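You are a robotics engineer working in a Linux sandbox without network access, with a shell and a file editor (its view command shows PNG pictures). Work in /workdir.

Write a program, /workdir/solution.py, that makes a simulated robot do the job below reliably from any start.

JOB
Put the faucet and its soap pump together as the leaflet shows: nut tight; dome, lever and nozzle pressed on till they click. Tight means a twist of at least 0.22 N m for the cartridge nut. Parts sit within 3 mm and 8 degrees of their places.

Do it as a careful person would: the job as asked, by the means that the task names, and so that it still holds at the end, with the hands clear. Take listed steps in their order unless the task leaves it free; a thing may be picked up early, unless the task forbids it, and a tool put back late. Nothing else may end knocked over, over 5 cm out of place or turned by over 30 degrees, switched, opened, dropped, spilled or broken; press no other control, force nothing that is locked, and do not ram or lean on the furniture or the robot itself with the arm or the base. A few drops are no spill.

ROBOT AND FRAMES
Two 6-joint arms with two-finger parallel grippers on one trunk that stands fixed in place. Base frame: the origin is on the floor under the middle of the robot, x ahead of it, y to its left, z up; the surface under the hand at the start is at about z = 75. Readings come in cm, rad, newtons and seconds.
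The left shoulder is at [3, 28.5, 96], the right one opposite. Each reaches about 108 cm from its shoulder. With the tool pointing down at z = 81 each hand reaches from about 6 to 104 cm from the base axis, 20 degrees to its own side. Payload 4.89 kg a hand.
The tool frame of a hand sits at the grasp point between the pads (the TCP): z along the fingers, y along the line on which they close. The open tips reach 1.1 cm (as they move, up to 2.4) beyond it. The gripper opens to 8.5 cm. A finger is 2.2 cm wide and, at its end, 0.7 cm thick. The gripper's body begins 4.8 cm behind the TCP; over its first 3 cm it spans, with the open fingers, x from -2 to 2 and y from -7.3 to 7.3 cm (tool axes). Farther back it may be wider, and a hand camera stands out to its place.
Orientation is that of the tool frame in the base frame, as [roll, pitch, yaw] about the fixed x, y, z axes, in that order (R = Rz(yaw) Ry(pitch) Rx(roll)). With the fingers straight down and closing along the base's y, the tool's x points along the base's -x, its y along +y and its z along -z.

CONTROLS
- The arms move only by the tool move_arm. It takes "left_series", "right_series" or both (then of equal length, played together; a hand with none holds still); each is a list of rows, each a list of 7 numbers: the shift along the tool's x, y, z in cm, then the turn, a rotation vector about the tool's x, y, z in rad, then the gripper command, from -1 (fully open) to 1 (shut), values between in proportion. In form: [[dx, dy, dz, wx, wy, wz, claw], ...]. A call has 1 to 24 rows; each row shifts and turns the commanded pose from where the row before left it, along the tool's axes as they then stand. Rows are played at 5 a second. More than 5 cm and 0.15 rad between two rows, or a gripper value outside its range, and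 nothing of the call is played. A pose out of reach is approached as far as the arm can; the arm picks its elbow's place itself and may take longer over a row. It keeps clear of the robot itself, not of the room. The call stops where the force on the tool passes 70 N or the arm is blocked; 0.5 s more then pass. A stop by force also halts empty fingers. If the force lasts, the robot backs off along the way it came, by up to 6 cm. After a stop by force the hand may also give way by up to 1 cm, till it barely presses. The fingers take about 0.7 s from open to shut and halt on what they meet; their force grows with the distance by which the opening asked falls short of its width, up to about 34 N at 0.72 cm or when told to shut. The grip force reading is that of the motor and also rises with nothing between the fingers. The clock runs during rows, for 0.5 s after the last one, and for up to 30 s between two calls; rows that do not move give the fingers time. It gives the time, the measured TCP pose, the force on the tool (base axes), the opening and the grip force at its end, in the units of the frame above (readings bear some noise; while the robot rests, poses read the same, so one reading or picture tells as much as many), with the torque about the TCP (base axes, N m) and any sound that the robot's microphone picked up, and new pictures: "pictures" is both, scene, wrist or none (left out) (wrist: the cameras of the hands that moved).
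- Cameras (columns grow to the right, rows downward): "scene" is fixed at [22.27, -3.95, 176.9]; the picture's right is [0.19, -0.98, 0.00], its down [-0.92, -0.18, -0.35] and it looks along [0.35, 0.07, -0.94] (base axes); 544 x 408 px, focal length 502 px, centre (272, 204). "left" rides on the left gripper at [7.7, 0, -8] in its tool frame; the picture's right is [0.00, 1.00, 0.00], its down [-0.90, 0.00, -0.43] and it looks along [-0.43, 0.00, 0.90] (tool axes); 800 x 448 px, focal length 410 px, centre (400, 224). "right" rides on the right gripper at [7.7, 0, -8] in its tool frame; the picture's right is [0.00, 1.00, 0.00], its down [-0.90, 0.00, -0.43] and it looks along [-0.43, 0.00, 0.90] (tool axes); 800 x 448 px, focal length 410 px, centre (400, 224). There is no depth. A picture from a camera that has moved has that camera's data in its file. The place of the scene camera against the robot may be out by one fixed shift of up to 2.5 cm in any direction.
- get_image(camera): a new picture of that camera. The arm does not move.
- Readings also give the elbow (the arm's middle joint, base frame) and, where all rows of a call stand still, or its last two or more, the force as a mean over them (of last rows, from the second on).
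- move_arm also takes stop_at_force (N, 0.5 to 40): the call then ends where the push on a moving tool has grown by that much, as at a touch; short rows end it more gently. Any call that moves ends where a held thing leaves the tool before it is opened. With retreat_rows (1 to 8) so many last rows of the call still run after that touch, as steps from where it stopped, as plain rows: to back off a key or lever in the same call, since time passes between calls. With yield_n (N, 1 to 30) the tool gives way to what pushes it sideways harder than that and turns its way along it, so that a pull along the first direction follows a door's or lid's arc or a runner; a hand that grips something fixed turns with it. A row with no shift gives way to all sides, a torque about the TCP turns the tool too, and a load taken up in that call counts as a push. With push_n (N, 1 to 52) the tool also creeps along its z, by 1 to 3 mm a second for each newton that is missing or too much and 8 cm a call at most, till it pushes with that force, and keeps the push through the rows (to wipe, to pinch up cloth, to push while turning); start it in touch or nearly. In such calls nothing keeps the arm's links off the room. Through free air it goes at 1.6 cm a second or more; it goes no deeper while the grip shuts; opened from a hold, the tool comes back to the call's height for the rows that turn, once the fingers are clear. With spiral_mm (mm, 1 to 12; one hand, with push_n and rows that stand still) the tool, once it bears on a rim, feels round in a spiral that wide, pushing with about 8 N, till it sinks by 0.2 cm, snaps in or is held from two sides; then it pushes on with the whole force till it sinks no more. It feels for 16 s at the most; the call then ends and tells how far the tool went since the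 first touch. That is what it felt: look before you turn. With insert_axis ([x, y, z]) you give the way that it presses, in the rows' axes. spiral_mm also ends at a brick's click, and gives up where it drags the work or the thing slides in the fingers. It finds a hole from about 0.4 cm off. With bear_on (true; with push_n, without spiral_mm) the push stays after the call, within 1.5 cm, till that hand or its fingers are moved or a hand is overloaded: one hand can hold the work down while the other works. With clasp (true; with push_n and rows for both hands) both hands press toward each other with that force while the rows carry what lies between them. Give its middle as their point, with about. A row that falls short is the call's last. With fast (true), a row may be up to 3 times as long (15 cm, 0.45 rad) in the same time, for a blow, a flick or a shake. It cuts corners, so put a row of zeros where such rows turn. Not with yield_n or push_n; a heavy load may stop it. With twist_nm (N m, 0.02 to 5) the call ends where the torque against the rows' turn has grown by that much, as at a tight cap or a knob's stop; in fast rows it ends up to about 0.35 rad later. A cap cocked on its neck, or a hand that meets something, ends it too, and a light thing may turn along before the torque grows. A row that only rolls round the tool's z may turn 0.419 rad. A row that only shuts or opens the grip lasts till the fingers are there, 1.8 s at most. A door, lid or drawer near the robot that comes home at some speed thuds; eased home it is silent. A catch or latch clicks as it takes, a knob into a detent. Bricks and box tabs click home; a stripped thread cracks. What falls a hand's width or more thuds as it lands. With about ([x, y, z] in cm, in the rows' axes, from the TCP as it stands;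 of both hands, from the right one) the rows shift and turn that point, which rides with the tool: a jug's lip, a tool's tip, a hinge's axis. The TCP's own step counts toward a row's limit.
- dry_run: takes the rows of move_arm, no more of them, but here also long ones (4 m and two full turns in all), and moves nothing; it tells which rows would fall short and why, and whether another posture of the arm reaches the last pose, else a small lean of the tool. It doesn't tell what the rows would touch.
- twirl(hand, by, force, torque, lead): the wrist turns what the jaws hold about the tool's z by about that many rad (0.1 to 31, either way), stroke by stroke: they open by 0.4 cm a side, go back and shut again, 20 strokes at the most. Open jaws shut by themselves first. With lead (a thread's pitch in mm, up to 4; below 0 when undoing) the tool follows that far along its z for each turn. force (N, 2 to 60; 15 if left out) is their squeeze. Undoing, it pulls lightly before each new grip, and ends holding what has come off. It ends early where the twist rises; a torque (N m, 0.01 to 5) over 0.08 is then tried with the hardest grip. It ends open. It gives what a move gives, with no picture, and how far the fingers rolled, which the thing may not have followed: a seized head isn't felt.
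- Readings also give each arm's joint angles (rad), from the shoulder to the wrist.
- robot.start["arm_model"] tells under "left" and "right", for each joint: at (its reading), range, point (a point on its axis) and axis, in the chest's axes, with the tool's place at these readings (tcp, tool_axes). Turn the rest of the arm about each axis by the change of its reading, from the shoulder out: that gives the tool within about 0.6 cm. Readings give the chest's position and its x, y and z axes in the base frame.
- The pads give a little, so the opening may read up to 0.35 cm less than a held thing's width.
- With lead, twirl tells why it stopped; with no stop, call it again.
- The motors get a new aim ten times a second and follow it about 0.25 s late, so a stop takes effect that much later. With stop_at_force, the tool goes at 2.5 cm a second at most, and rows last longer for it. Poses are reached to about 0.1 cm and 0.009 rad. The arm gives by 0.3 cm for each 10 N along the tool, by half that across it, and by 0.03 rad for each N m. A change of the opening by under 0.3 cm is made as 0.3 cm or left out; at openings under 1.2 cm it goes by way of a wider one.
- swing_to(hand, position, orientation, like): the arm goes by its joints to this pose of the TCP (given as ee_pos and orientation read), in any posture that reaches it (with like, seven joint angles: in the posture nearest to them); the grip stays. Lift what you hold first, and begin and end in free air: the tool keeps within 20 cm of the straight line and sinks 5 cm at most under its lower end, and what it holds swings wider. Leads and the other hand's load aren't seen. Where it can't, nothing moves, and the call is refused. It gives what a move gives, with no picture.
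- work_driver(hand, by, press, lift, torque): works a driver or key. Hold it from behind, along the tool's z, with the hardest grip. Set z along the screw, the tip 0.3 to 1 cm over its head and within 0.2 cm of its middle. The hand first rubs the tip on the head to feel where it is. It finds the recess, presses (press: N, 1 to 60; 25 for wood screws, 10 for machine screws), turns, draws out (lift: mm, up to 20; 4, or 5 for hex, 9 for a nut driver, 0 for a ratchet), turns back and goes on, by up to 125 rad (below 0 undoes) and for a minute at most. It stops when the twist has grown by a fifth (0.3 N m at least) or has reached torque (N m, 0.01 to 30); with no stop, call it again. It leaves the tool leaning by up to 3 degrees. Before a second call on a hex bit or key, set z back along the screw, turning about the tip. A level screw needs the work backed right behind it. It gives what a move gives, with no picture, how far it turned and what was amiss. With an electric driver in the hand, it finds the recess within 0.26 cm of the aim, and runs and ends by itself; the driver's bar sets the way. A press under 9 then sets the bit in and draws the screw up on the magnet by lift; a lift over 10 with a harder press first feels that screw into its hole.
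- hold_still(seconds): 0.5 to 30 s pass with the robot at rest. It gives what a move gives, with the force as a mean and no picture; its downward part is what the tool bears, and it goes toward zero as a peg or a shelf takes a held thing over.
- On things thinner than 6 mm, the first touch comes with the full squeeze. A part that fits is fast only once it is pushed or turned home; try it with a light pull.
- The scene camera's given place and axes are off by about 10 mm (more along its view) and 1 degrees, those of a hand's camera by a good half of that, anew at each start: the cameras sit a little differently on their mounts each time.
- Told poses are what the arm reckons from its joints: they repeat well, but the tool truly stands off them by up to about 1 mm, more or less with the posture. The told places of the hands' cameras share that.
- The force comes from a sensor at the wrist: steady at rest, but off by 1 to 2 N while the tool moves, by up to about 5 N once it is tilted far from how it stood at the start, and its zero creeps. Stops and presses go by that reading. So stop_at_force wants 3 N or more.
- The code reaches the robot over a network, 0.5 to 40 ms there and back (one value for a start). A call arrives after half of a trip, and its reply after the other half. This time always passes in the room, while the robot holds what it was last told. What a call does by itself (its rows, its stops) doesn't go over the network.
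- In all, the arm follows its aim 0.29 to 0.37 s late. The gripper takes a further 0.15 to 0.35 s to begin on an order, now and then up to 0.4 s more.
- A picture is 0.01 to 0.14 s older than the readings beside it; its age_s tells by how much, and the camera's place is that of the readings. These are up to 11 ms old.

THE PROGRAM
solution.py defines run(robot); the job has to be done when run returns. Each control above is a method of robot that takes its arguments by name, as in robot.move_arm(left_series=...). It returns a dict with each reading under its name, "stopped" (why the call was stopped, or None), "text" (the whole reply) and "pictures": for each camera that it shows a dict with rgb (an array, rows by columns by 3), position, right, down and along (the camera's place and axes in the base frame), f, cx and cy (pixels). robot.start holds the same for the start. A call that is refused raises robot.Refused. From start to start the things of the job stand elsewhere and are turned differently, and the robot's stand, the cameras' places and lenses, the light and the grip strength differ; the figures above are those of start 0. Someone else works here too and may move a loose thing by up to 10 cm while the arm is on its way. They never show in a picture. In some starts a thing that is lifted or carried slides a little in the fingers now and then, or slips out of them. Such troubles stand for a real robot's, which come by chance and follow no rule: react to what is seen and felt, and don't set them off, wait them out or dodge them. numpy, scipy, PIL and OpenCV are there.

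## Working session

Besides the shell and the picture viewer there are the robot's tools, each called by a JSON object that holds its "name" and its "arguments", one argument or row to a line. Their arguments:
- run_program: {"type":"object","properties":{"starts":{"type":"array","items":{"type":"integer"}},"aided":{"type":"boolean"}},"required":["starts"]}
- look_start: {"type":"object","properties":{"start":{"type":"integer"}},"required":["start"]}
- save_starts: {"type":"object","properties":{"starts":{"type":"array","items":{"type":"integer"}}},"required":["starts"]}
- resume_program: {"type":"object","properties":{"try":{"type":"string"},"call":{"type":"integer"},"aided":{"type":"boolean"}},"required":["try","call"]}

Start 0 reads:
time_s: 0.0
left_ee_pos: [53.1, 17.91, 110.6]
left_orientation: [3.142, 0.0, 3.141]
left_force: [0.0, 0.0, 0.0]
left_torque: [0.0, 0.0, 0.0]
left_grip_width: 8.52
left_finger_force: 0.1
left_joint angles: [0.216, 0.051, 0.0, 1.613, 1.663, 1.571, 0.216]
left_elbow: [8.01, 40.89, 138.39]
right_ee_pos: [49.71, -26.04, 111.35]
right_orientation: [3.138, 0.0, 3.14]
right_force: [0.0, 0.0, 0.0]
right_torque: [0.0, 0.0, 0.0]
right_grip_width: 8.52
right_finger_force: 0.2
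right_joint angles: [0.056, -0.108, 0.0, 1.747, 1.641, 1.567, 0.058]
right_elbow: [1.41, -41.59, 138.31]
chest position: [-0.01, -0.0, 96.0]
chest axes: [[1.0, 0.0, 0.0], [0.0, 1.0, 0.0], [0.0, 0.0, 1.0]]
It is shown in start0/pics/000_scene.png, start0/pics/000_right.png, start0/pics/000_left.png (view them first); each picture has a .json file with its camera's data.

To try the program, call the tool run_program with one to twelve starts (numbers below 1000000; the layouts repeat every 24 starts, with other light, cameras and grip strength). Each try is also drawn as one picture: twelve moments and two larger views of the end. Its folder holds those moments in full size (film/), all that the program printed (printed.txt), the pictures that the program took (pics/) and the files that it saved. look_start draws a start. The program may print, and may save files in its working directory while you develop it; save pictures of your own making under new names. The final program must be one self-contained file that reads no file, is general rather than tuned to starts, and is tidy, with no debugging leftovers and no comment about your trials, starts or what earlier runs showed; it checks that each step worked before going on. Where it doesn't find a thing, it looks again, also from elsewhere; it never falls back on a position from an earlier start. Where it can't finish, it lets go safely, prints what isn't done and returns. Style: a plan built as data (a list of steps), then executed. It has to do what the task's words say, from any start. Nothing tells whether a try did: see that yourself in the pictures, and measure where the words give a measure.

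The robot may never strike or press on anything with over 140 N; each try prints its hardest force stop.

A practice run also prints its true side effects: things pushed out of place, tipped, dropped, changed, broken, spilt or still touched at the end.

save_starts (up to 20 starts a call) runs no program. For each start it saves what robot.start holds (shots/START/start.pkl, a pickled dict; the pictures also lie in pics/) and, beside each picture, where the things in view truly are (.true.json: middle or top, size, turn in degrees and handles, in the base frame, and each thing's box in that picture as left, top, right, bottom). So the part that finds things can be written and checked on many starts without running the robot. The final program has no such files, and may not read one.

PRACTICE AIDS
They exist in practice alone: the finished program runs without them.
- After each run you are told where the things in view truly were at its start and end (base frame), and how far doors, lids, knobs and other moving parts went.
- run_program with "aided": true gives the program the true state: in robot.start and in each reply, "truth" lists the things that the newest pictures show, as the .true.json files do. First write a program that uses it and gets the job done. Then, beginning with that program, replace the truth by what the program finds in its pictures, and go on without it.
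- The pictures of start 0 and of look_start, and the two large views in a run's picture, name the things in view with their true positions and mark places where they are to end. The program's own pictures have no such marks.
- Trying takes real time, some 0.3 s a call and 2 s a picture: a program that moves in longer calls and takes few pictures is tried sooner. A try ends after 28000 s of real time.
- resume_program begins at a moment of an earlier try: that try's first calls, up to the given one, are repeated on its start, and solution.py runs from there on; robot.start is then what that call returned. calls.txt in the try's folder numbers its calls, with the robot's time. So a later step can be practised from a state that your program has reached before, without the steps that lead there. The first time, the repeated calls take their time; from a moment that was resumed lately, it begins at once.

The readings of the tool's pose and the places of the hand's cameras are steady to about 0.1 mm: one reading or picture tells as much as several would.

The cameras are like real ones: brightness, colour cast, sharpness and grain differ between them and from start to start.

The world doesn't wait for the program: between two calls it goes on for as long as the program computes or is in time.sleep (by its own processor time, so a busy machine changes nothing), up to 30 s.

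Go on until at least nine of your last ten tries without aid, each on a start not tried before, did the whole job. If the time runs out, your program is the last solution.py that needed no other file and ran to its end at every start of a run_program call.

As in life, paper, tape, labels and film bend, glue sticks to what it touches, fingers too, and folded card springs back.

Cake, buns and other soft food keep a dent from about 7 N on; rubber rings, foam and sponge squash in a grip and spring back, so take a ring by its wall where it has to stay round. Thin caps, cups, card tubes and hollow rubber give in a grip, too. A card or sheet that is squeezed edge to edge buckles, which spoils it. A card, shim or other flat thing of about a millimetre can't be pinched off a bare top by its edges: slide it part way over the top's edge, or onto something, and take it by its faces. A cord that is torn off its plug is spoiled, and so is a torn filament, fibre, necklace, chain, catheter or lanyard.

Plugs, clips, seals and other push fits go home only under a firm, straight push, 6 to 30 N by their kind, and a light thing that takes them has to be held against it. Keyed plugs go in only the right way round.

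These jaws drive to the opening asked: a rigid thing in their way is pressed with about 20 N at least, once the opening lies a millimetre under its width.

```bash
cd /workdir; ls -laR . | head -50; cat start0/pics/*.json; nproc; python3 -c "import cv2, scipy, numpy; print(cv2.__version__, scipy.__version__, numpy.__version__)"; pip list 2>/dev/null
```

```text
.:
total 16
drwxr-xr-x  4 agent agent 4096 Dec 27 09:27 .
drwxr-xr-x 22 root  root  4096 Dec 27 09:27 ..
drwxr-xr-x  2 agent agent 4096 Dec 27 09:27 pics
drwxr-xr-x  3 agent agent 4096 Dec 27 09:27 start0

./pics:
total 8
drwxr-xr-x 2 agent agent 4096 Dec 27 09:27 .
drwxr-xr-x 4 agent agent 4096 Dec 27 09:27 ..

./start0:
total 12
drwxr-xr-x 3 agent agent 4096 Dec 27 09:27 .
drwxr-xr-x 4 agent agent 4096 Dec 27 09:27 ..
drwxr-xr-x 2 agent agent 4096 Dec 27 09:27 pics

./start0/pics:
total 1264
drwxr-xr-x 2 agent agent   4096 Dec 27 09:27 .
drwxr-xr-x 3 agent agent   4096 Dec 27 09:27 ..
-rw-r--r-- 1 agent agent    193 Jan  1  1970 000_left.json
-rw-r--r-- 1 agent agent 408329 Jan  1  1970 000_left.png
-rw-r--r-- 1 agent agent    193 Jan  1  1970 000_right.json
-rw-r--r-- 1 agent agent 538921 Jan  1  1970 000_right.png
-rw-r--r-- 1 agent agent    194 Jan  1  1970 000_scene.json
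-rw-r--r-- 1 agent agent 320350 Jan  1  1970 000_scene.png
{"position": [45.45, 17.93, 118.59], "right": [0.0018, 1.0, 0.0007], "down": [0.9026, -0.002, 0.4305], "along": [0.4305, -0.0001, -0.9026], "f": 409.9, "cx": 400.0, "cy": 224.0, "age_s": 0.087}{"position": [42.0, -26.06, 119.29], "right": [0.0039, 1.0, 0.0043], "down": [0.9024, -0.0054, 0.4307], "along": [0.4307, 0.0022, -0.9025], "f": 409.9, "cx": 400.0, "cy": 224.0, "age_s": 0.106}{"position": [22.27, -3.95, 176.9], "right": [0.1909, -0.9816, 0.0], "down": [-0.9182, -0.1786, -0.3535], "along": [0.347, 0.0675, -0.9354], "f": 501.6, "cx": 272.0, "cy": 204.0, "age_s": 0.089}2
4.12.0 1.16.1 2.3.5
```

View /workdir/start0/pics/000_scene.png

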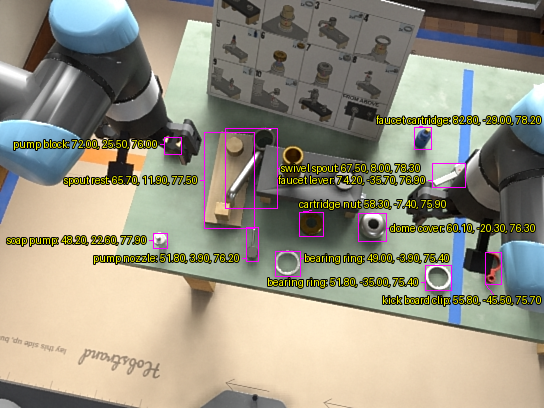

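View /workdir/start0/pics/000_right.png

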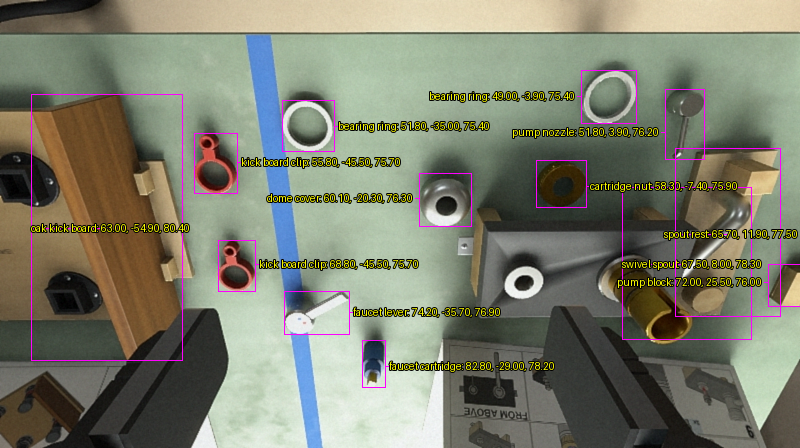

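View /workdir/start0/pics/000_left.png

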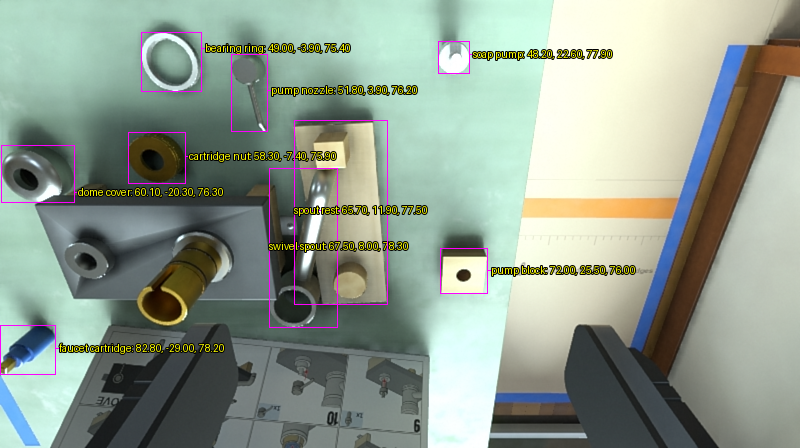

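{"name": "save_starts", "arguments": {
  "starts": [0,1,2,3,4,5,6,7,8,9,10,11]
}}

```text
shots/0: start.pkl, pics/000_scene.true.json, pics/000_right.true.json, pics/000_left.true.json
shots/1: start.pkl, pics/000_scene.true.json, pics/000_right.true.json, pics/000_left.true.json
shots/2: start.pkl, pics/000_scene.true.json, pics/000_right.true.json, pics/000_left.true.json
shots/3: start.pkl, pics/000_scene.true.json, pics/000_right.true.json, pics/000_left.true.json
shots/4: start.pkl, pics/000_scene.true.json, pics/000_right.true.json, pics/000_left.true.json
shots/5: start.pkl, pics/000_scene.true.json, pics/000_right.true.json, pics/000_left.true.json
shots/6: start.pkl, pics/000_scene.true.json, pics/000_right.true.json, pics/000_left.true.json
shots/7: start.pkl, pics/000_scene.true.json, pics/000_right.true.json, pics/000_left.true.json
shots/8: start.pkl, pics/000_scene.true.json, pics/000_right.true.json, pics/000_left.true.json
shots/9: start.pkl, pics/000_scene.true.json, pics/000_right.true.json, pics/000_left.true.json
shots/10: start.pkl, pics/000_scene.true.json, pics/000_right.true.json, pics/000_left.true.json
shots/11: start.pkl, pics/000_scene.true.json, pics/000_right.true.json, pics/000_left.true.json
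```

{"name": "look_start", "arguments": {
  "start": 1
}}

```text
time_s: 0.0
left_ee_pos: [49.73, 25.79, 111.41]
left_orientation: [3.142, 0.0, -3.141]
left_force: [0.0, 0.0, 0.0]
left_torque: [0.0, 0.0, 0.0]
left_grip_width: 8.53
left_finger_force: 0.1
left_joint angles: [0.065, -0.105, 0.0, 1.744, 1.639, 1.571, 0.065]
left_elbow: [1.5, 41.59, 138.31]
right_ee_pos: [63.36, -21.58, 109.66]
right_orientation: [-3.141, 0.002, 3.141]
right_force: [0.0, 0.0, 0.0]
right_torque: [0.0, 0.0, 0.0]
right_grip_width: 8.53
right_finger_force: 0.1
right_joint angles: [0.12, 0.244, 0.0, 1.412, 1.658, 1.571, 0.12]
right_elbow: [16.19, -40.09, 137.21]
chest position: [0.0, 0.01, 96.0]
chest axes: [[1.0, 0.0, 0.0], [0.0, 1.0, 0.0], [0.0, 0.0, 1.0]]
pictures: runs/002_start1/pics/000_scene.png, runs/002_start1/pics/000_right.png, runs/002_start1/pics/000_left.png
```

```bash
cd /workdir; ls -R shots/0; cat shots/0/pics/000_scene.true.json; echo; python3 -c "
import pickle
s=pickle.load(open('shots/0/start.pkl','rb'))
for k,v in s.items():
    if k!='pictures': print(k, v)
for k,v in s['pictures'].items(): print(k, {a:(b if a!='rgb' else b.shape) for a,b in v.items()})
"
```

```text
shots/0:
pics
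start.pkl

shots/0/pics:
000_left.json
000_left.png
000_left.true.json
000_right.json
000_right.png
000_right.true.json
000_scene.json
000_scene.png
000_scene.true.json
{"time_s": 0.0, "things": [{"name": "bearing ring", "centre": [49.0, -3.9, 75.4], "size": [5.0, 5.0, 0.8], "yaw": -63.0, "tilt": 0, "foot_top_z": [75.0, 75.8], "box": [275, 251, 300, 276]}, {"name": "bearing ring", "centre": [51.8, -35.0, 75.4], "size": [5.0, 5.0, 0.8], "yaw": -160.0, "tilt": 0, "foot_top_z": [75.0, 75.8], "box": [425, 265, 451, 290]}, {"name": "swivel spout", "centre": [67.5, 8.0, 78.3], "size": [5.0, 19.7, 8.4], "yaw": -107.0, "tilt": 10, "foot_top_z": [72.4, 84.3], "box": [225, 128, 277, 208]}, {"name": "faucet cartridge", "centre": [82.8, -29.0, 78.2], "size": [3.0, 3.3, 6.5], "yaw": 67.0, "tilt": 0, "foot_top_z": [75.0, 81.5], "box": [414, 127, 431, 149]}, {"name": "soap pump", "centre": [48.2, 22.6, 77.9], "size": [2.6, 2.5, 5.8], "yaw": 20.0, "tilt": 0, "foot_top_z": [75.0, 80.8], "box": [153, 233, 167, 248]}, {"name": "cartridge nut", "centre": [58.3, -7.4, 75.9], "size": [4.7, 4.7, 1.8], "yaw": -45.0, "tilt": 0, "foot_top_z": [75.0, 76.8], "box": [299, 212, 323, 236]}, {"name": "dome cover", "centre": [60.1, -20.3, 76.3], "size": [5.5, 5.5, 2.7], "yaw": -117.0, "tilt": 0, "foot_top_z": [75.0, 77.7], "box": [358, 213, 386, 241]}, {"name": "faucet lever", "centre": [74.2, -35.7, 76.9], "size": [3.8, 9.9, 3.9], "yaw": -142.0, "tilt": 0, "foot_top_z": [75.0, 78.9], "box": [432, 163, 465, 187]}, {"name": "pump nozzle", "centre": [51.8, 3.9, 76.2], "size": [2.5, 7.0, 2.4], "yaw": 97.0, "tilt": 0, "foot_top_z": [75.0, 77.4], "box": [246, 227, 258, 261]}, {"name": "spout rest", "centre": [65.7, 11.9, 77.5], "size": [8.0, 22.0, 4.9], "yaw": -87.0, "tilt": 0, "foot_top_z": [75.0, 79.9], "box":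 [204, 132, 254, 228]}, {"name": "pump block", "centre": [72.0, 25.5, 76.0], "size": [5.0, 5.0, 2.0], "yaw": -90.0, "tilt": 0, "foot_top_z": [75.0, 77.0], "box": [164, 137, 181, 154]}, {"name": "kick board clip", "centre": [55.8, -45.5, 75.7], "size": [4.0, 6.3, 1.4], "yaw": -90.0, "tilt": 0, "foot_top_z": [75.0, 76.4], "box": [485, 252, 501, 284]}, {"name": "oak kick board", "centre": [63.0, -54.9, 80.4], "size": [29.0, 3.0, 9.2], "yaw": -180.0, "tilt": 0, "foot_top_z": [75.8, 85.0]}, {"name": "kick board clip", "centre": [68.8, -45.5, 75.7], "size": [4.0, 6.3, 1.4], "yaw": -90.0, "tilt": 0, "foot_top_z": [75.0, 76.4]}]}
stopped None
text time_s: 0.0
left_ee_pos: [53.1, 17.91, 110.6]
left_orientation: [3.142, 0.0, 3.141]
left_force: [0.0, 0.0, 0.0]
left_torque: [0.0, 0.0, 0.0]
left_grip_width: 8.52
left_finger_force: 0.1
left_joint angles: [0.216, 0.051, 0.0, 1.613, 1.663, 1.571, 0.216]
left_elbow: [8.01, 40.89, 138.39]
right_ee_pos: [49.71, -26.04, 111.35]
right_orientation: [3.138, 0.0, 3.14]
right_force: [0.0, 0.0, 0.0]
right_torque: [0.0, 0.0, 0.0]
right_grip_width: 8.52
right_finger_force: 0.2
right_joint angles: [0.056, -0.108, 0.0, 1.747, 1.641, 1.567, 0.058]
right_elbow: [1.41, -41.59, 138.31]
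chest position: [-0.01, -0.0, 96.0]
chest axes: [[1.0, 0.0, 0.0], [0.0, 1.0, 0.0], [0.0, 0.0, 1.0]]
time_s 0.0
left_ee_pos [53.1, 17.91, 110.6]
left_orientation [3.142, 0.0, 3.141]
left_force [0.0, 0.0, 0.0]
left_torque [0.0, 0.0, 0.0]
left_grip_width 8.52
left_finger_force 0.1
left_joint angles [0.216, 0.051, 0.0, 1.613, 1.663, 1.571, 0.216]
left_elbow [8.01, 40.89, 138.39]
right_ee_pos [49.71, -26.04, 111.35]
right_orientation [3.138, 0.0, 3.14]
right_force [0.0, 0.0, 0.0]
right_torque [0.0, 0.0, 0.0]
right_grip_width 8.52
right_finger_force 0.2
right_joint angles [0.056, -0.108, 0.0, 1.747, 1.641, 1.567, 0.058]
right_elbow [1.41, -41.59, 138.31]
chest position [-0.01, -0.0, 96.0]
chest axes [[1.0, 0.0, 0.0], [0.0, 1.0, 0.0], [0.0, 0.0, 1.0]]
arm_model {'left': {'at': [0.21625, 0.05079, 0.0, 1.61286, 1.66312, 1.57062, 0.21625], 'range': [[-2.96706, 2.96706], [-1.65806, 1.95477], [0.0, 0.0], [0.03491, 2.86234], [-1.15192, 4.76475], [-2.96706, 2.96706], [-3.05433, 3.05433]], 'point': [[6.0, 42.0, 0.0], [3.04, 28.52, 0.0], [3.04, 28.52, 0.0], [7.96, 40.85, 42.45], [46.08, 32.48, 38.81], [43.35, 20.07, 38.81], [53.11, 17.93, 28.81]], 'axis': [[0.0, 0.0, -1.0], [0.2146, 0.9767, 0.0], [0.0, 0.0, 0.0], [0.2146, 0.9767, 0.0], [-0.2146, -0.9767, 0.0], [0.9767, -0.2146, -0.0005], [0.0005, 0.0001, 1.0]], 'slides': [False, False, False, False, False, False, False], 'tcp': [53.11, 17.93, 14.6], 'tool_axes': [[-1.0, 0.0, 0.0005], [0.0, 1.0, -0.0001], [-0.0005, -0.0001, -1.0]]}, 'right': {'at': [0.05585, -0.10769, 0.0, 1.74777, 1.63991, 1.56696, 0.05794], 'range': [[-2.96706, 2.96706], [-1.65806, 1.95477], [0.0, 0.0], [0.03491, 2.86234], [-1.15192, 4.76475], [-2.96706, 2.96706], [-3.05433, 3.05433]], 'point': [[6.0, -42.0, 0.0], [5.23, -28.22, 0.0], [5.23, -28.22, 0.0], [1.4, -41.56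, 42.25], [40.44, -39.38, 39.54], [39.74, -26.7, 39.54], [49.72, -26.1, 29.54]], 'axis': [[0.0, 0.0, 1.0], [-0.0557, 0.9984, 0.0], [0.0, 0.0, 0.0], [-0.0557, 0.9984, 0.0], [0.0557, -0.9984, 0.0], [-0.9984, -0.0557, 0.0001], [-0.0004, 0.0039, -1.0]], 'slides': [False, False, False, False, False, False, False], 'tcp': [49.71, -26.04, 15.34], 'tool_axes': [[-1.0, 0.0022, 0.0004], [0.0022, 1.0, 0.0039], [-0.0004, 0.0039, -1.0]]}}
scene {'position': array([ 22.27,  -3.95, 176.9 ]), 'right': array([ 0.1909, -0.9816,  0.    ]), 'down': array([-0.9182, -0.1786, -0.3535]), 'along': array([ 0.347 ,  0.0675, -0.9354]), 'f': 501.6, 'cx': 272.0, 'cy': 204.0, 'age_s': 0.089, 'rgb': (408, 544, 3)}
right {'position': array([ 42.  , -26.06, 119.29]), 'right': array([0.0039, 1.    , 0.0043]), 'down': array([ 0.9024, -0.0054,  0.4307]), 'along': array([ 0.4307,  0.0022, -0.9025]), 'f': 409.9, 'cx': 400.0, 'cy': 224.0, 'age_s': 0.106, 'rgb': (448, 800, 3)}
left {'position': array([ 45.45,  17.93, 118.59]), 'right': array([1.8e-03, 1.0e+00, 7.0e-04]), 'down': array([ 0.9026, -0.002 ,  0.4305]), 'along': array([ 4.305e-01, -1.000e-04, -9.026e-01]), 'f': 409.9, 'cx': 400.0, 'cy': 224.0, 'age_s': 0.087, 'rgb': (448, 800, 3)}
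```

View /workdir/runs/002_start1/pics/000_scene.png

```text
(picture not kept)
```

```bash
cd /workdir; mkdir -p tmp; cat > tmp/mont.py <<'E'
import pickle, numpy as np, cv2, json
ims=[]
for i in range(12):
    s=pickle.load(open(f'shots/{i}/start.pkl','rb'))
    ims.append(s['pictures']['scene']['rgb'])
    p=s['pictures']['scene']
    print(i,p['position'],p['along'],p['f'],s['left_ee_pos'],s['right_ee_pos'],s['pictures']['left']['f'],s['pictures']['right']['f'])
m=np.vstack([np.hstack(ims[r*3:r*3+3]) for r in range(4)])
cv2.imwrite('tmp/m.png',m[...,::-1])
for i in range(12):
    d={}
    for c in ['scene','left','right']:
        for t in json.load(open(f'shots/{i}/pics/000_{c}.true.json'))['things']:
            d[(t['name'],tuple(t['centre']))]=t
    print('--',i)
    for k,t in sorted(d.items()):
        if 'kick' in k[0]: continue
        print('  ',t['name'],t['centre'],t['size'],t['yaw'],t['tilt'],{a:b for a,b in t.items() if a not in('name','centre','size','yaw','tilt','box','foot_top_z')})
E
python3 tmp/mont.py
```

```text
0 [ 22.27  -3.95 176.9 ] [ 0.347   0.0675 -0.9354] 501.6 [53.1, 17.91, 110.6] [49.71, -26.04, 111.35] 409.9 409.9
1 [  1.38  17.74 212.75] [ 0.3441 -0.1432 -0.928 ] 560.5 [49.73, 25.79, 111.41] [63.36, -21.58, 109.66] 409.9 409.9
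2 [119.67  27.23 210.85] [-0.3904 -0.1589 -0.9068] 560.5 [51.44, 22.32, 108.55] [51.38, -22.39, 114.72] 409.9 409.9
3 [ 26.69  -8.79 180.64] [ 0.3054 -0.0592 -0.9504] 531.2 [55.45, 8.14, 106.47] [61.19, -38.64, 112.32] 409.9 409.9
4 [ 21.77  11.71 183.42] [ 0.2944 -0.0868 -0.9517] 557.2 [69.01, 31.91, 105.98] [53.92, -15.41, 114.0] 409.9 409.9
5 [ 11.15   3.18 217.85] [ 0.3123  0.0222 -0.9497] 560.5 [49.55, 26.28, 114.08] [58.87, -14.24, 106.17] 409.9 409.9
6 [ 33.79 -46.29 206.77] [ 0.2838  0.3119 -0.9067] 560.5 [54.33, 13.78, 110.3] [50.25, -24.8, 111.48] 409.9 409.9
7 [ 31.62   6.04 178.3 ] [ 0.3509 -0.0062 -0.9364] 560.5 [48.81, 27.51, 115.88] [52.95, -18.39, 112.99] 409.9 409.9
8 [ 31.3  -24.96 170.32] [ 0.2886  0.0348 -0.9568] 455.7 [55.68, 6.59, 108.63] [61.54, -48.16, 110.3] 409.9 409.9
9 [102.02   5.64 176.38] [-0.349  -0.1672 -0.9221] 443.2 [66.68, 25.31, 106.66] [49.83, -25.61, 113.28] 409.9 409.9
10 [ 35.46  -9.04 187.65] [ 0.1689  0.0754 -0.9827] 446.6 [62.45, 24.69, 111.67] [51.96, -29.05, 115.01] 409.9 409.9
11 [ 13.73  24.19 209.77] [ 0.2965 -0.1508 -0.943 ] 560.5 [60.46, 40.09, 105.94] [54.73, -12.0, 112.9] 409.9 409.9
-- 0
   bearing ring [49.0, -3.9, 75.4] [5.0, 5.0, 0.8] -63.0 0 {}
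   bearing ring [51.8, -35.0, 75.4] [5.0, 5.0, 0.8] -160.0 0 {}
   cartridge nut [58.3, -7.4, 75.9] [4.7, 4.7, 1.8] -45.0 0 {}
   dome cover [60.1, -20.3, 76.3] [5.5, 5.5, 2.7] -117.0 0 {}
   faucet cartridge [82.8, -29.0, 78.2] [3.0, 3.3, 6.5] 67.0 0 {}
   faucet lever [74.2, -35.7, 76.9] [3.8, 9.9, 3.9] -142.0 0 {}
   pump block [72.0, 25.5, 76.0] [5.0, 5.0, 2.0] -90.0 0 {}
   pump nozzle [51.8, 3.9, 76.2] [2.5, 7.0, 2.4] 97.0 0 {}
   soap pump [48.2, 22.6, 77.9] [2.6, 2.5, 5.8] 20.0 0 {}
   spout rest [65.7, 11.9, 77.5] [8.0, 22.0, 4.9] -87.0 0 {}
   swivel spout [67.5, 8.0, 78.3] [5.0, 19.7, 8.4] -107.0 10 {}
-- 1
   bearing ring [37.7, -14.4, 75.4] [5.0, 5.0, 0.8] 147.0 0 {}
   bearing ring [38.0, -36.0, 75.4] [5.0, 5.0, 0.8] -5.0 0 {}
   cartridge nut [45.0, 1.4, 75.9] [4.7, 4.7, 1.8] 40.0 0 {}
   dome cover [51.1, -19.8, 76.3] [5.5, 5.5, 2.7] -112.0 0 {}
   faucet cartridge [63.9, -9.7, 78.2] [3.0, 3.3, 6.5] 45.0 0 {}
   faucet leaflet [82.9, 0.0, 88.3] [42.0, 19.3, 26.5] -90.0 0 {}
   faucet lever [72.5, -29.1, 76.9] [3.8, 9.9, 3.9] -142.0 0 {}
   pump block [62.0, 30.5, 76.0] [5.0, 5.0, 2.0] -90.0 0 {}
   pump nozzle [47.8, 33.2, 76.2] [2.5, 7.0, 2.4] 12.0 0 {}
   soap pump [70.1, 8.2, 77.9] [2.6, 2.5, 5.8] -24.0 0 {}
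   spout rest [56.0, 20.5, 77.5] [8.0, 22.0, 4.9] -90.0 0 {}
   swivel spout [43.7, 23.7, 78.6] [5.0, 19.7, 8.4] -86.0 19 {}
-- 2
   bearing ring [82.4, 7.3, 75.4] [5.0, 5.0, 0.8] 26.0 0 {}
   bearing ring [93.3, 24.4, 75.4] [5.0, 5.0, 0.8] -3.0 0 {}
   cartridge nut [85.5, 28.8, 75.9] [4.7, 4.7, 1.8] 57.0 0 {}
   dome cover [63.7, 23.5, 76.3] [5.5, 5.5, 2.7] -22.0 0 {}
   faucet cartridge [77.6, 29.6, 78.2] [3.0, 3.3, 6.5] 85.0 0 {}
   faucet leaflet [45.2, 0.0, 88.3] [42.0, 19.3, 26.5] 91.0 0 {}
   faucet lever [73.8, 38.4, 76.9] [3.8, 9.9, 3.9] 108.0 0 {}
   pump block [68.0, -20.5, 76.0] [5.0, 5.0, 2.0] 90.0 0 {}
   pump nozzle [80.4, -21.0, 76.2] [2.5, 7.0, 2.4] 160.0 0 {}
   soap pump [65.7, 0.2, 77.9] [2.6, 2.5, 5.8] -133.0 0 {}
   swivel spout [86.9, 5.4, 77.9] [5.0, 19.7, 8.4] 139.0 15 {}
-- 3
   bearing ring [58.8, -30.5, 75.4] [5.0, 5.0, 0.8] 115.0 0 {}
   bearing ring [59.0, -43.2, 75.4] [5.0, 5.0, 0.8] 165.0 0 {}
   cartridge nut [67.1, -44.5, 75.9] [4.7, 4.7, 1.8] 85.0 0 {}
   dome cover [53.5, -19.1, 76.3] [5.5, 5.5, 2.7] 105.0 0 {}
   faucet cartridge [76.6, -44.1, 78.2] [3.0, 3.3, 6.5] -138.0 0 {}
   faucet lever [86.5, -48.2, 76.9] [3.8, 9.9, 3.9] 28.0 0 {}
   pump block [72.0, 10.5, 76.0] [5.0, 5.0, 2.0] -90.0 0 {}
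   pump nozzle [76.5, -8.8, 76.2] [2.5, 7.0, 2.4] 173.0 0 {}
   soap pump [75.2, -18.5, 77.9] [2.6, 2.5, 5.8] -25.0 0 {}
   spout rest [66.0, 0.5, 77.5] [8.0, 22.0, 4.9] -90.0 0 {}
   swivel spout [52.9, 10.3, 77.9] [5.0, 19.7, 8.4] -70.0 15 {}
-- 4
   bearing ring [42.5, -6.0, 75.4] [5.0, 5.0, 0.8] 70.0 0 {}
   bearing ring [79.4, -40.5, 75.4] [5.0, 5.0, 0.8] 85.0 0 {}
   cartridge nut [47.8, -24.3, 75.9] [4.7, 4.7, 1.8] -63.0 0 {}
   dome cover [64.2, -28.3, 76.3] [5.5, 5.5, 2.7] -96.0 0 {}
   faucet cartridge [44.0, -34.1, 78.2] [3.0, 3.3, 6.5] -148.0 0 {}
   faucet leaflet [83.4, 0.9, 88.3] [42.0, 19.3, 26.5] -87.0 0 {}
   faucet lever [80.6, -28.5, 76.9] [3.8, 9.9, 3.9] 69.0 0 {}
   pump block [62.0, 25.5, 76.0] [5.0, 5.0, 2.0] -90.0 0 {}
   pump nozzle [52.1, 26.3, 76.2] [2.5, 7.0, 2.4] 58.0 0 {}
   soap pump [72.6, 27.3, 77.9] [2.6, 2.5, 5.8] 166.0 0 {}
   spout rest [56.0, 15.5, 77.5] [8.0, 22.0, 4.9] -90.0 0 {}
   swivel spout [43.7, 2.5, 76.9] [5.0, 19.7, 8.4] 134.0 90 {}
-- 5
   bearing ring [42.3, 11.9, 75.4] [5.0, 5.0, 0.8] 104.0 0 {}
   bearing ring [50.7, -3.9, 75.4] [5.0, 5.0, 0.8] -140.0 0 {}
   board rest [58.0, -44.2, 76.3] [15.0, 6.4, 2.6] 180.0 0 {}
   cartridge nut [86.9, -32.2, 75.9] [4.7, 4.7, 1.8] 74.0 0 {}
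   dome cover [52.0, -19.3, 76.3] [5.5, 5.5, 2.7] 168.0 0 {}
   faucet cartridge [52.2, 5.4, 78.2] [3.0, 3.3, 6.5] 1.0 0 {}
   faucet leaflet [89.2, 7.8, 88.3] [42.0, 19.3, 26.5] -88.0 0 {}
   faucet lever [65.2, -19.3, 76.9] [3.8, 9.9, 3.9] -86.0 0 {}
   pump block [67.0, 35.5, 76.0] [5.0, 5.0, 2.0] -90.0 0 {}
   pump nozzle [49.0, 16.1, 76.2] [2.5, 7.0, 2.4] 169.0 0 {}
   soap pump [48.0, 37.4, 77.9] [2.6, 2.5, 5.8] -179.0 0 {}
   spout rest [61.0, 25.5, 77.5] [8.0, 22.0, 4.9] -90.0 0 {}
   swivel spout [73.1, 10.9, 77.9] [5.0, 19.7, 8.4] -174.0 15 {}
-- 6
   bearing ring [65.8, -22.8, 75.4] [5.0, 5.0, 0.8] 99.0 0 {}
   bearing ring [80.7, -17.3, 75.4] [5.0, 5.0, 0.8] 159.0 0 {}
   cartridge nut [56.8, -10.8, 75.9] [4.7, 4.7, 1.8] 0.0 0 {}
   dome cover [85.1, -38.3, 76.3] [5.5, 5.5, 2.7] -117.0 0 {}
   faucet cartridge [56.8, 10.6, 78.2] [3.0, 3.3, 6.5] -34.0 0 {}
   faucet lever [80.6, -26.5, 76.9] [3.8, 9.9, 3.9] -105.0 0 {}
   pump block [77.0, 30.5, 76.0] [5.0, 5.0, 2.0] -90.0 0 {}
   pump nozzle [81.0, -2.7, 76.2] [2.5, 7.0, 2.4] -173.0 0 {}
   soap pump [65.3, 12.2, 77.9] [2.6, 2.5, 5.8] 142.0 0 {}
   spout rest [70.3, 21.0, 77.5] [8.0, 22.0, 4.9] -86.0 0 {}
   swivel spout [70.0, 21.0, 80.4] [5.0, 19.7, 8.4] -86.0 0 {}
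-- 7
   bearing ring [62.0, -2.1, 75.4] [5.0, 5.0, 0.8] 142.0 0 {}
   bearing ring [64.1, -25.0, 75.4] [5.0, 5.0, 0.8] -138.0 0 {}
   cartridge nut [79.2, -16.5, 75.9] [4.7, 4.7, 1.8] -73.0 0 {}
   dome cover [83.3, 5.8, 76.3] [5.5, 5.5, 2.7] 121.0 0 {}
   faucet cartridge [54.7, -21.2, 78.2] [3.0, 3.3, 6.5] 11.0 0 {}
   faucet lever [89.2, -28.4, 76.9] [3.8, 9.9, 3.9] -35.0 0 {}
   pump nozzle [53.0, 15.4, 76.2] [2.5, 7.0, 2.4] -12.0 0 {}
   soap pump [66.6, 32.9, 77.9] [2.6, 2.5, 5.8] -111.0 0 {}
   swivel spout [63.0, 1.0, 77.9] [5.0, 19.7, 8.4] 7.0 15 {}
-- 8
   bearing ring [52.2, -29.6, 75.4] [5.0, 5.0, 0.8] -142.0 0 {}
   bearing ring [55.8, -19.5, 75.4] [5.0, 5.0, 0.8] -141.0 0 {}
   board rest [63.0, -64.2, 76.3] [15.0, 6.4, 2.6] 180.0 0 {}
   cartridge nut [74.7, -23.0, 75.9] [4.7, 4.7, 1.8] 67.0 0 {}
   dome cover [62.2, -32.3, 76.3] [5.5, 5.5, 2.7] 56.0 0 {}
   faucet cartridge [46.9, -7.0, 78.2] [3.0, 3.3, 6.5] -33.0 0 {}
   faucet lever [51.0, -44.7, 76.9] [3.8, 9.9, 3.9] 61.0 0 {}
   pump block [72.0, 15.5, 76.0] [5.0, 5.0, 2.0] -90.0 0 {}
   pump nozzle [46.7, 3.5, 76.2] [2.5, 7.0, 2.4] -136.0 0 {}
   soap pump [75.7, -4.0, 77.9] [2.6, 2.5, 5.8] 20.0 0 {}
   spout rest [66.8, 6.7, 77.5] [8.0, 22.0, 4.9] -92.0 0 {}
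   swivel spout [54.2, 2.7, 77.9] [5.0, 19.7, 8.4] -162.0 15 {}
-- 9
   bearing ring [63.3, 5.8, 75.4] [5.0, 5.0, 0.8] 120.0 0 {}
   bearing ring [81.8, 7.3, 75.4] [5.0, 5.0, 0.8] 48.0 0 {}
   board rest [77.0, 49.2, 76.3] [15.0, 6.4, 2.6] 0.0 0 {}
   cartridge nut [81.7, 33.0, 75.9] [4.7, 4.7, 1.8] -120.0 0 {}
   dome cover [63.6, 29.1, 76.3] [5.5, 5.5, 2.7] -66.0 0 {}
   faucet cartridge [95.2, -3.8, 78.2] [3.0, 3.3, 6.5] -18.0 0 {}
   faucet leaflet [45.3, -1.6, 88.3] [42.0, 19.3, 26.5] 90.0 0 {}
   faucet lever [75.1, 20.7, 76.9] [3.8, 9.9, 3.9] 80.0 0 {}
   pump block [68.0, -30.5, 76.0] [5.0, 5.0, 2.0] 90.0 0 {}
   pump nozzle [65.6, -9.0, 76.2] [2.5, 7.0, 2.4] 59.0 0 {}
   soap pump [79.3, -30.2, 77.9] [2.6, 2.5, 5.8] -136.0 0 {}
   swivel spout [81.8, -15.5, 78.6] [5.0, 19.7, 8.4] 123.0 19 {}
-- 10
   bearing ring [46.0, -9.1, 75.4] [5.0, 5.0, 0.8] -55.0 0 {}
   bearing ring [94.0, -33.2, 75.4] [5.0, 5.0, 0.8] 48.0 0 {}
   cartridge nut [54.3, -29.2, 75.9] [4.7, 4.7, 1.8] -68.0 0 {}
   dome cover [56.5, -19.1, 76.3] [5.5, 5.5, 2.7] 93.0 0 {}
   faucet cartridge [73.3, -20.3, 78.2] [3.0, 3.3, 6.5] 87.0 0 {}
   faucet lever [72.1, -30.6, 76.9] [3.8, 9.9, 3.9] 90.0 0 {}
   pump block [72.0, 20.5, 76.0] [5.0, 5.0, 2.0] -90.0 0 {}
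   pump nozzle [52.1, 20.2, 76.2] [2.5, 7.0, 2.4] 150.0 0 {}
   soap pump [76.9, 11.0, 77.9] [2.6, 2.5, 5.8] -51.0 0 {}
   spout rest [58.4, 5.6, 77.5] [8.0, 22.0, 4.9] -58.0 0 {}
   swivel spout [58.7, 3.7, 78.3] [5.0, 19.7, 8.4] 165.0 10 {}
-- 11
   bearing ring [44.2, 4.3, 75.4] [5.0, 5.0, 0.8] -88.0 0 {}
   bearing ring [49.3, -18.0, 75.4] [5.0, 5.0, 0.8] 45.0 0 {}
   cartridge nut [64.0, -17.1, 75.9] [4.7, 4.7, 1.8] 115.0 0 {}
   dome cover [59.6, -26.9, 76.3] [5.5, 5.5, 2.7] -148.0 0 {}
   faucet cartridge [36.8, -16.2, 78.2] [3.0, 3.3, 6.5] -58.0 0 {}
   faucet leaflet [83.3, 1.7, 88.3] [42.0, 19.3, 26.5] -92.0 0 {}
   faucet lever [46.6, -4.8, 76.9] [3.8, 9.9, 3.9] 104.0 0 {}
   pump block [62.0, 30.5, 76.0] [5.0, 5.0, 2.0] -90.0 0 {}
   pump nozzle [41.8, 29.1, 76.2] [2.5, 7.0, 2.4] -168.0 0 {}
   soap pump [68.3, 34.4, 77.9] [2.6, 2.5, 5.8] 40.0 0 {}
   spout rest [47.2, 18.7, 77.5] [8.0, 22.0, 4.9] -95.0 0 {}
   swivel spout [52.0, 21.1, 78.6] [5.0, 19.7, 8.4] 91.0 19 {}
```

View /workdir/tmp/m.png

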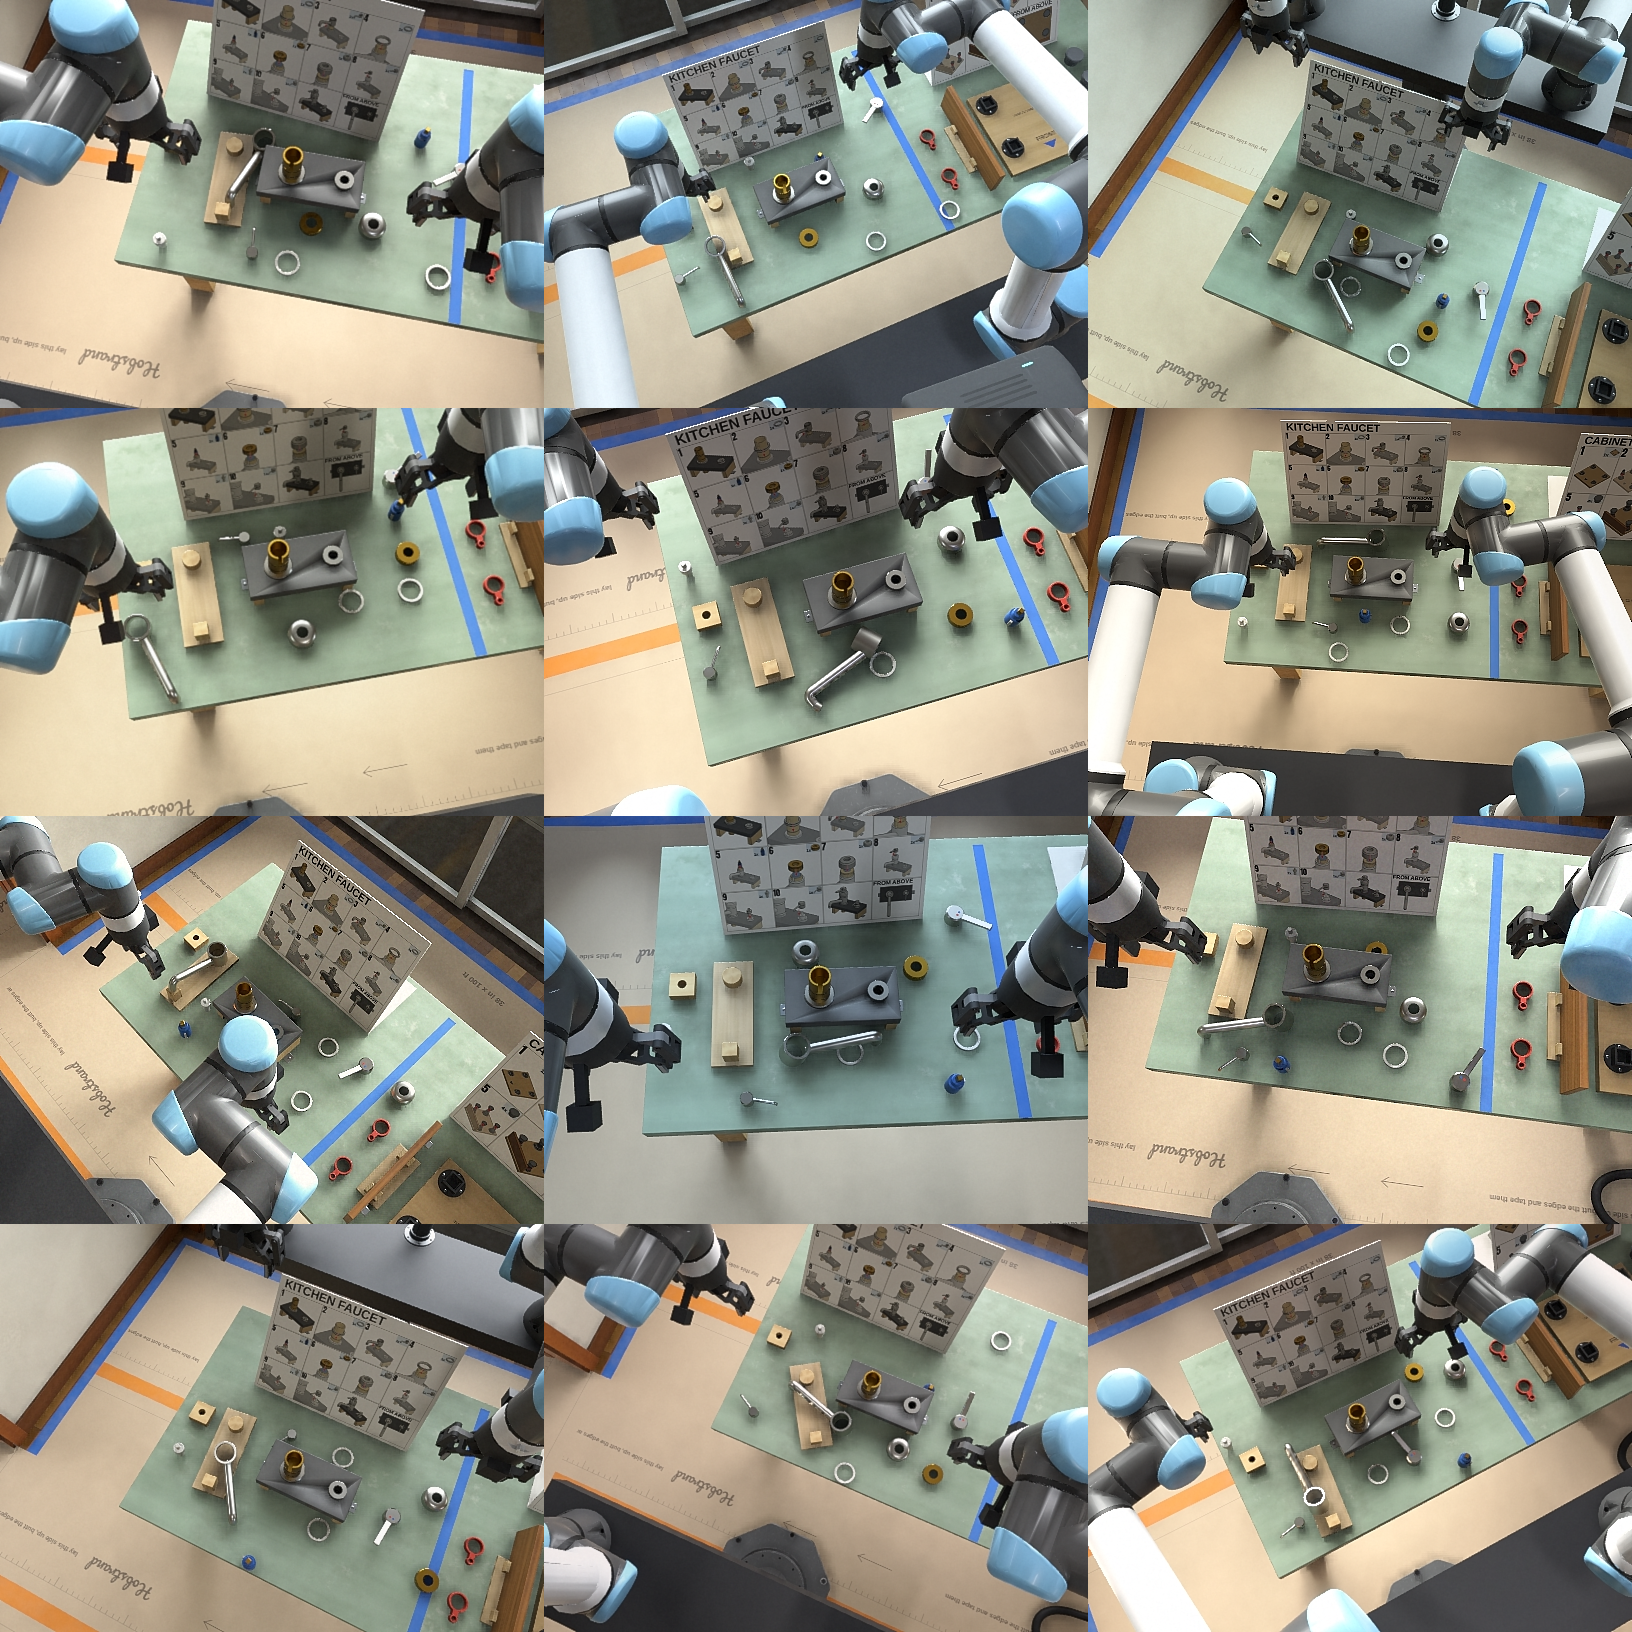

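{"name": "save_starts", "arguments": {
  "starts": [12,13,14,15,16,17,18,19,20,21,22,23]
}}

```text
shots/12: start.pkl, pics/000_scene.true.json, pics/000_right.true.json, pics/000_left.true.json
shots/13: start.pkl, pics/000_scene.true.json, pics/000_right.true.json, pics/000_left.true.json
shots/14: start.pkl, pics/000_scene.true.json, pics/000_right.true.json, pics/000_left.true.json
shots/15: start.pkl, pics/000_scene.true.json, pics/000_right.true.json, pics/000_left.true.json
shots/16: start.pkl, pics/000_scene.true.json, pics/000_right.true.json, pics/000_left.true.json
shots/17: start.pkl, pics/000_scene.true.json, pics/000_right.true.json, pics/000_left.true.json
shots/18: start.pkl, pics/000_scene.true.json, pics/000_right.true.json, pics/000_left.true.json
shots/19: start.pkl, pics/000_scene.true.json, pics/000_right.true.json, pics/000_left.true.json
shots/20: start.pkl, pics/000_scene.true.json, pics/000_right.true.json, pics/000_left.true.json
shots/21: start.pkl, pics/000_scene.true.json, pics/000_right.true.json, pics/000_left.true.json
shots/22: start.pkl, pics/000_scene.true.json, pics/000_right.true.json, pics/000_left.true.json
shots/23: start.pkl, pics/000_scene.true.json, pics/000_right.true.json, pics/000_left.true.json
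```

```bash
cd /workdir; cat > tmp/mont.py <<'E'
import pickle, numpy as np, cv2, json
ims=[]
for i in range(12,24):
    s=pickle.load(open(f'shots/{i}/start.pkl','rb'))
    ims.append(s['pictures']['scene']['rgb'])
m=np.vstack([np.hstack(ims[r*3:r*3+3]) for r in range(4)])
cv2.imwrite('tmp/m.png',m[...,::-1])
for i in range(12,24):
    d={}
    for c in ['scene','left','right']:
        for t in json.load(open(f'shots/{i}/pics/000_{c}.true.json'))['things']:
            d[(t['name'],tuple(t['centre']))]=t
    print('--',i, '; '.join(f"{t['name'].split()[-1]} {t['centre']} {t['yaw']:.0f} {t['tilt'] or ''}" for k,t in sorted(d.items()) if 'board' not in k[0]))
E
python3 tmp/mont.py
```

```text
-- 12 ring [37.6, -18.3, 75.4] -161 ; ring [43.0, 11.4, 75.4] -64 ; nut [42.4, -27.0, 75.9] 55 ; cover [46.3, 0.6, 76.3] -74 ; cartridge [44.7, -9.0, 78.2] 66 ; lever [59.3, -27.4, 76.9] 18 ; block [62.0, 30.5, 76.0] -90 ; nozzle [45.0, 31.1, 76.2] -127 ; pump [60.0, 14.2, 77.9] 111 ; rest [51.7, 21.6, 77.5] -89 ; spout [51.3, 21.5, 80.4] -89 
-- 13 ring [51.1, -0.3, 75.4] -73 ; ring [53.8, -10.9, 75.4] -71 ; nut [98.5, -28.5, 75.9] -43 ; cover [59.9, -19.1, 76.3] -171 ; cartridge [55.6, -29.7, 78.2] -24 ; lever [72.2, -32.7, 76.9] -112 ; block [77.0, 30.5, 76.0] -90 ; nozzle [59.0, 7.6, 76.2] -119 ; pump [86.9, 28.7, 77.9] -70 ; rest [64.9, 19.4, 77.5] -103 ; spout [59.3, 18.3, 78.3] 111 10
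-- 14 ring [51.7, -10.8, 75.4] -7 ; ring [71.6, -24.2, 75.4] 165 ; nut [83.8, -31.2, 75.9] -33 ; cover [54.0, -22.2, 76.3] 147 ; cartridge [64.0, -18.5, 78.2] 55 ; lever [76.5, -12.1, 76.9] -121 ; block [72.0, 35.5, 76.0] -90 ; nozzle [56.1, 37.5, 76.2] 73 ; pump [75.7, 16.0, 77.9] 47 ; rest [66.0, 25.5, 77.5] -90 ; spout [51.2, 6.1, 77.9] 21 15
-- 15 ring [68.1, -30.9, 75.4] -69 ; ring [77.0, -22.8, 75.4] 50 ; nut [50.0, -24.0, 75.9] -64 ; cover [74.2, -14.0, 76.3] -17 ; cartridge [67.0, -21.8, 78.2] -40 ; lever [55.8, -7.6, 76.9] -82 ; nozzle [59.9, 30.0, 76.2] 69 ; pump [54.2, 10.2, 77.9] -143 ; rest [66.9, 20.8, 77.5] -95 ; spout [66.6, 20.9, 80.4] -95 
-- 16 ring [55.4, -7.7, 75.4] -155 ; ring [62.8, -42.9, 75.4] -142 ; nut [49.4, -34.5, 75.9] -21 ; cover [64.2, -27.5, 76.3] 59 ; cartridge [53.4, -40.8, 78.2] -94 ; lever [74.1, -38.4, 76.9] -167 ; nozzle [48.7, -0.3, 76.2] -76 ; pump [61.4, 16.8, 77.9] 61 ; rest [66.3, 5.9, 77.5] -73 ; spout [66.0, 5.8, 80.4] -73 
-- 17 ring [46.4, -19.2, 75.4] -148 ; ring [54.5, -22.4, 75.4] -168 ; nut [54.1, -35.5, 75.9] -62 ; cover [68.2, -29.1, 76.3] -13 ; cartridge [48.4, 7.6, 78.2] -112 ; lever [79.6, -34.8, 76.9] -116 ; block [67.0, 25.5, 76.0] -90 ; nozzle [44.3, 16.6, 76.2] -71 ; pump [46.0, -2.1, 77.9] -49 ; rest [61.0, 15.5, 77.5] -90 ; spout [74.6, 6.8, 76.9] 57 90
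-- 18 ring [56.0, -22.9, 75.4] -123 ; ring [70.1, -21.4, 75.4] -172 ; nut [47.5, -7.0, 75.9] 41 ; cover [81.2, -31.6, 76.3] -166 ; cartridge [77.7, -43.4, 78.2] 54 ; lever [69.8, -31.1, 76.9] 112 ; block [72.0, 25.5, 76.0] -90 ; nozzle [49.0, 5.9, 76.2] 139 ; pump [56.4, -5.1, 77.9] -139 ; rest [66.8, 15.0, 77.5] -83 ; spout [64.4, 12.9, 80.4] -98 
-- 19 ring [55.7, -22.1, 75.4] -89 ; ring [91.4, -33.5, 75.4] -109 ; nut [70.2, -18.3, 75.9] -144 ; cover [66.6, -30.5, 76.3] -113 ; cartridge [78.5, -17.0, 78.2] -151 ; leaflet [94.3, 3.7, 88.3] -93 ; lever [56.2, -7.2, 76.9] 124 ; block [72.0, 30.5, 76.0] -90 ; nozzle [80.8, 31.2, 76.2] 120 ; pump [59.9, 32.9, 77.9] -156 ; rest [66.2, 19.7, 77.5] -98 ; spout [72.3, 15.0, 78.3] -147 10
-- 20 ring [56.4, -17.7, 75.4] -69 ; ring [87.3, -25.0, 75.4] -159 ; nut [73.9, -22.9, 75.9] 48 ; cover [77.1, -9.3, 76.3] -164 ; cartridge [56.3, -3.4, 78.2] -78 ; lever [92.7, -33.5, 76.9] 87 ; block [72.0, 30.5, 76.0] -90 ; nozzle [60.0, 33.5, 76.2] -121 ; pump [78.7, 28.5, 77.9] -116 ; rest [66.0, 20.5, 77.5] -90 ; spout [65.4, 11.6, 77.9] -81 15
-- 21 ring [54.6, -19.2, 75.4] -40 ; ring [58.3, -40.7, 75.4] -121 ; nut [65.4, -30.1, 75.9] 41 ; cover [75.1, -28.2, 76.3] -59 ; cartridge [55.8, -7.6, 78.2] 99 ; lever [92.6, -38.0, 76.9] -155 ; block [72.0, 20.5, 76.0] -90 ; nozzle [48.5, -0.5, 76.2] -6 ; pump [62.7, 23.3, 77.9] 111 ; rest [67.3, 10.0, 77.5] -89 ; spout [68.3, 7.1, 78.3] -118 10
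-- 22 ring [41.1, -25.6, 75.4] -100 ; ring [46.7, -17.1, 75.4] -138 ; nut [51.6, -31.2, 75.9] -17 ; cover [64.1, -25.6, 76.3] -155 ; cartridge [70.0, -16.0, 78.2] 102 ; lever [38.4, -46.3, 76.9] -6 ; block [62.0, 20.5, 76.0] -90 ; nozzle [41.5, 7.2, 76.2] -1 ; pump [70.3, -7.9, 77.9] -53 ; rest [56.0, 10.6, 77.5] -90 ; spout [63.5, 5.0, 76.9] 36 89
-- 23 ring [45.1, -36.0, 75.4] -180 ; ring [62.7, -30.2, 75.4] -105 ; nut [47.8, -27.1, 75.9] 37 ; cover [65.7, -43.7, 76.3] 92 ; cartridge [72.8, -35.1, 78.2] -143 ; leaflet [83.5, -9.7, 88.3] -87 ; lever [76.3, -44.8, 76.9] -24 ; block [63.4, 20.4, 76.0] -87 ; nozzle [52.3, 20.9, 76.2] 136 ; pump [61.7, 23.8, 77.9] -152 ; rest [56.0, 7.7, 77.5] -66 ; spout [55.7, 7.6, 80.4] -66 
```

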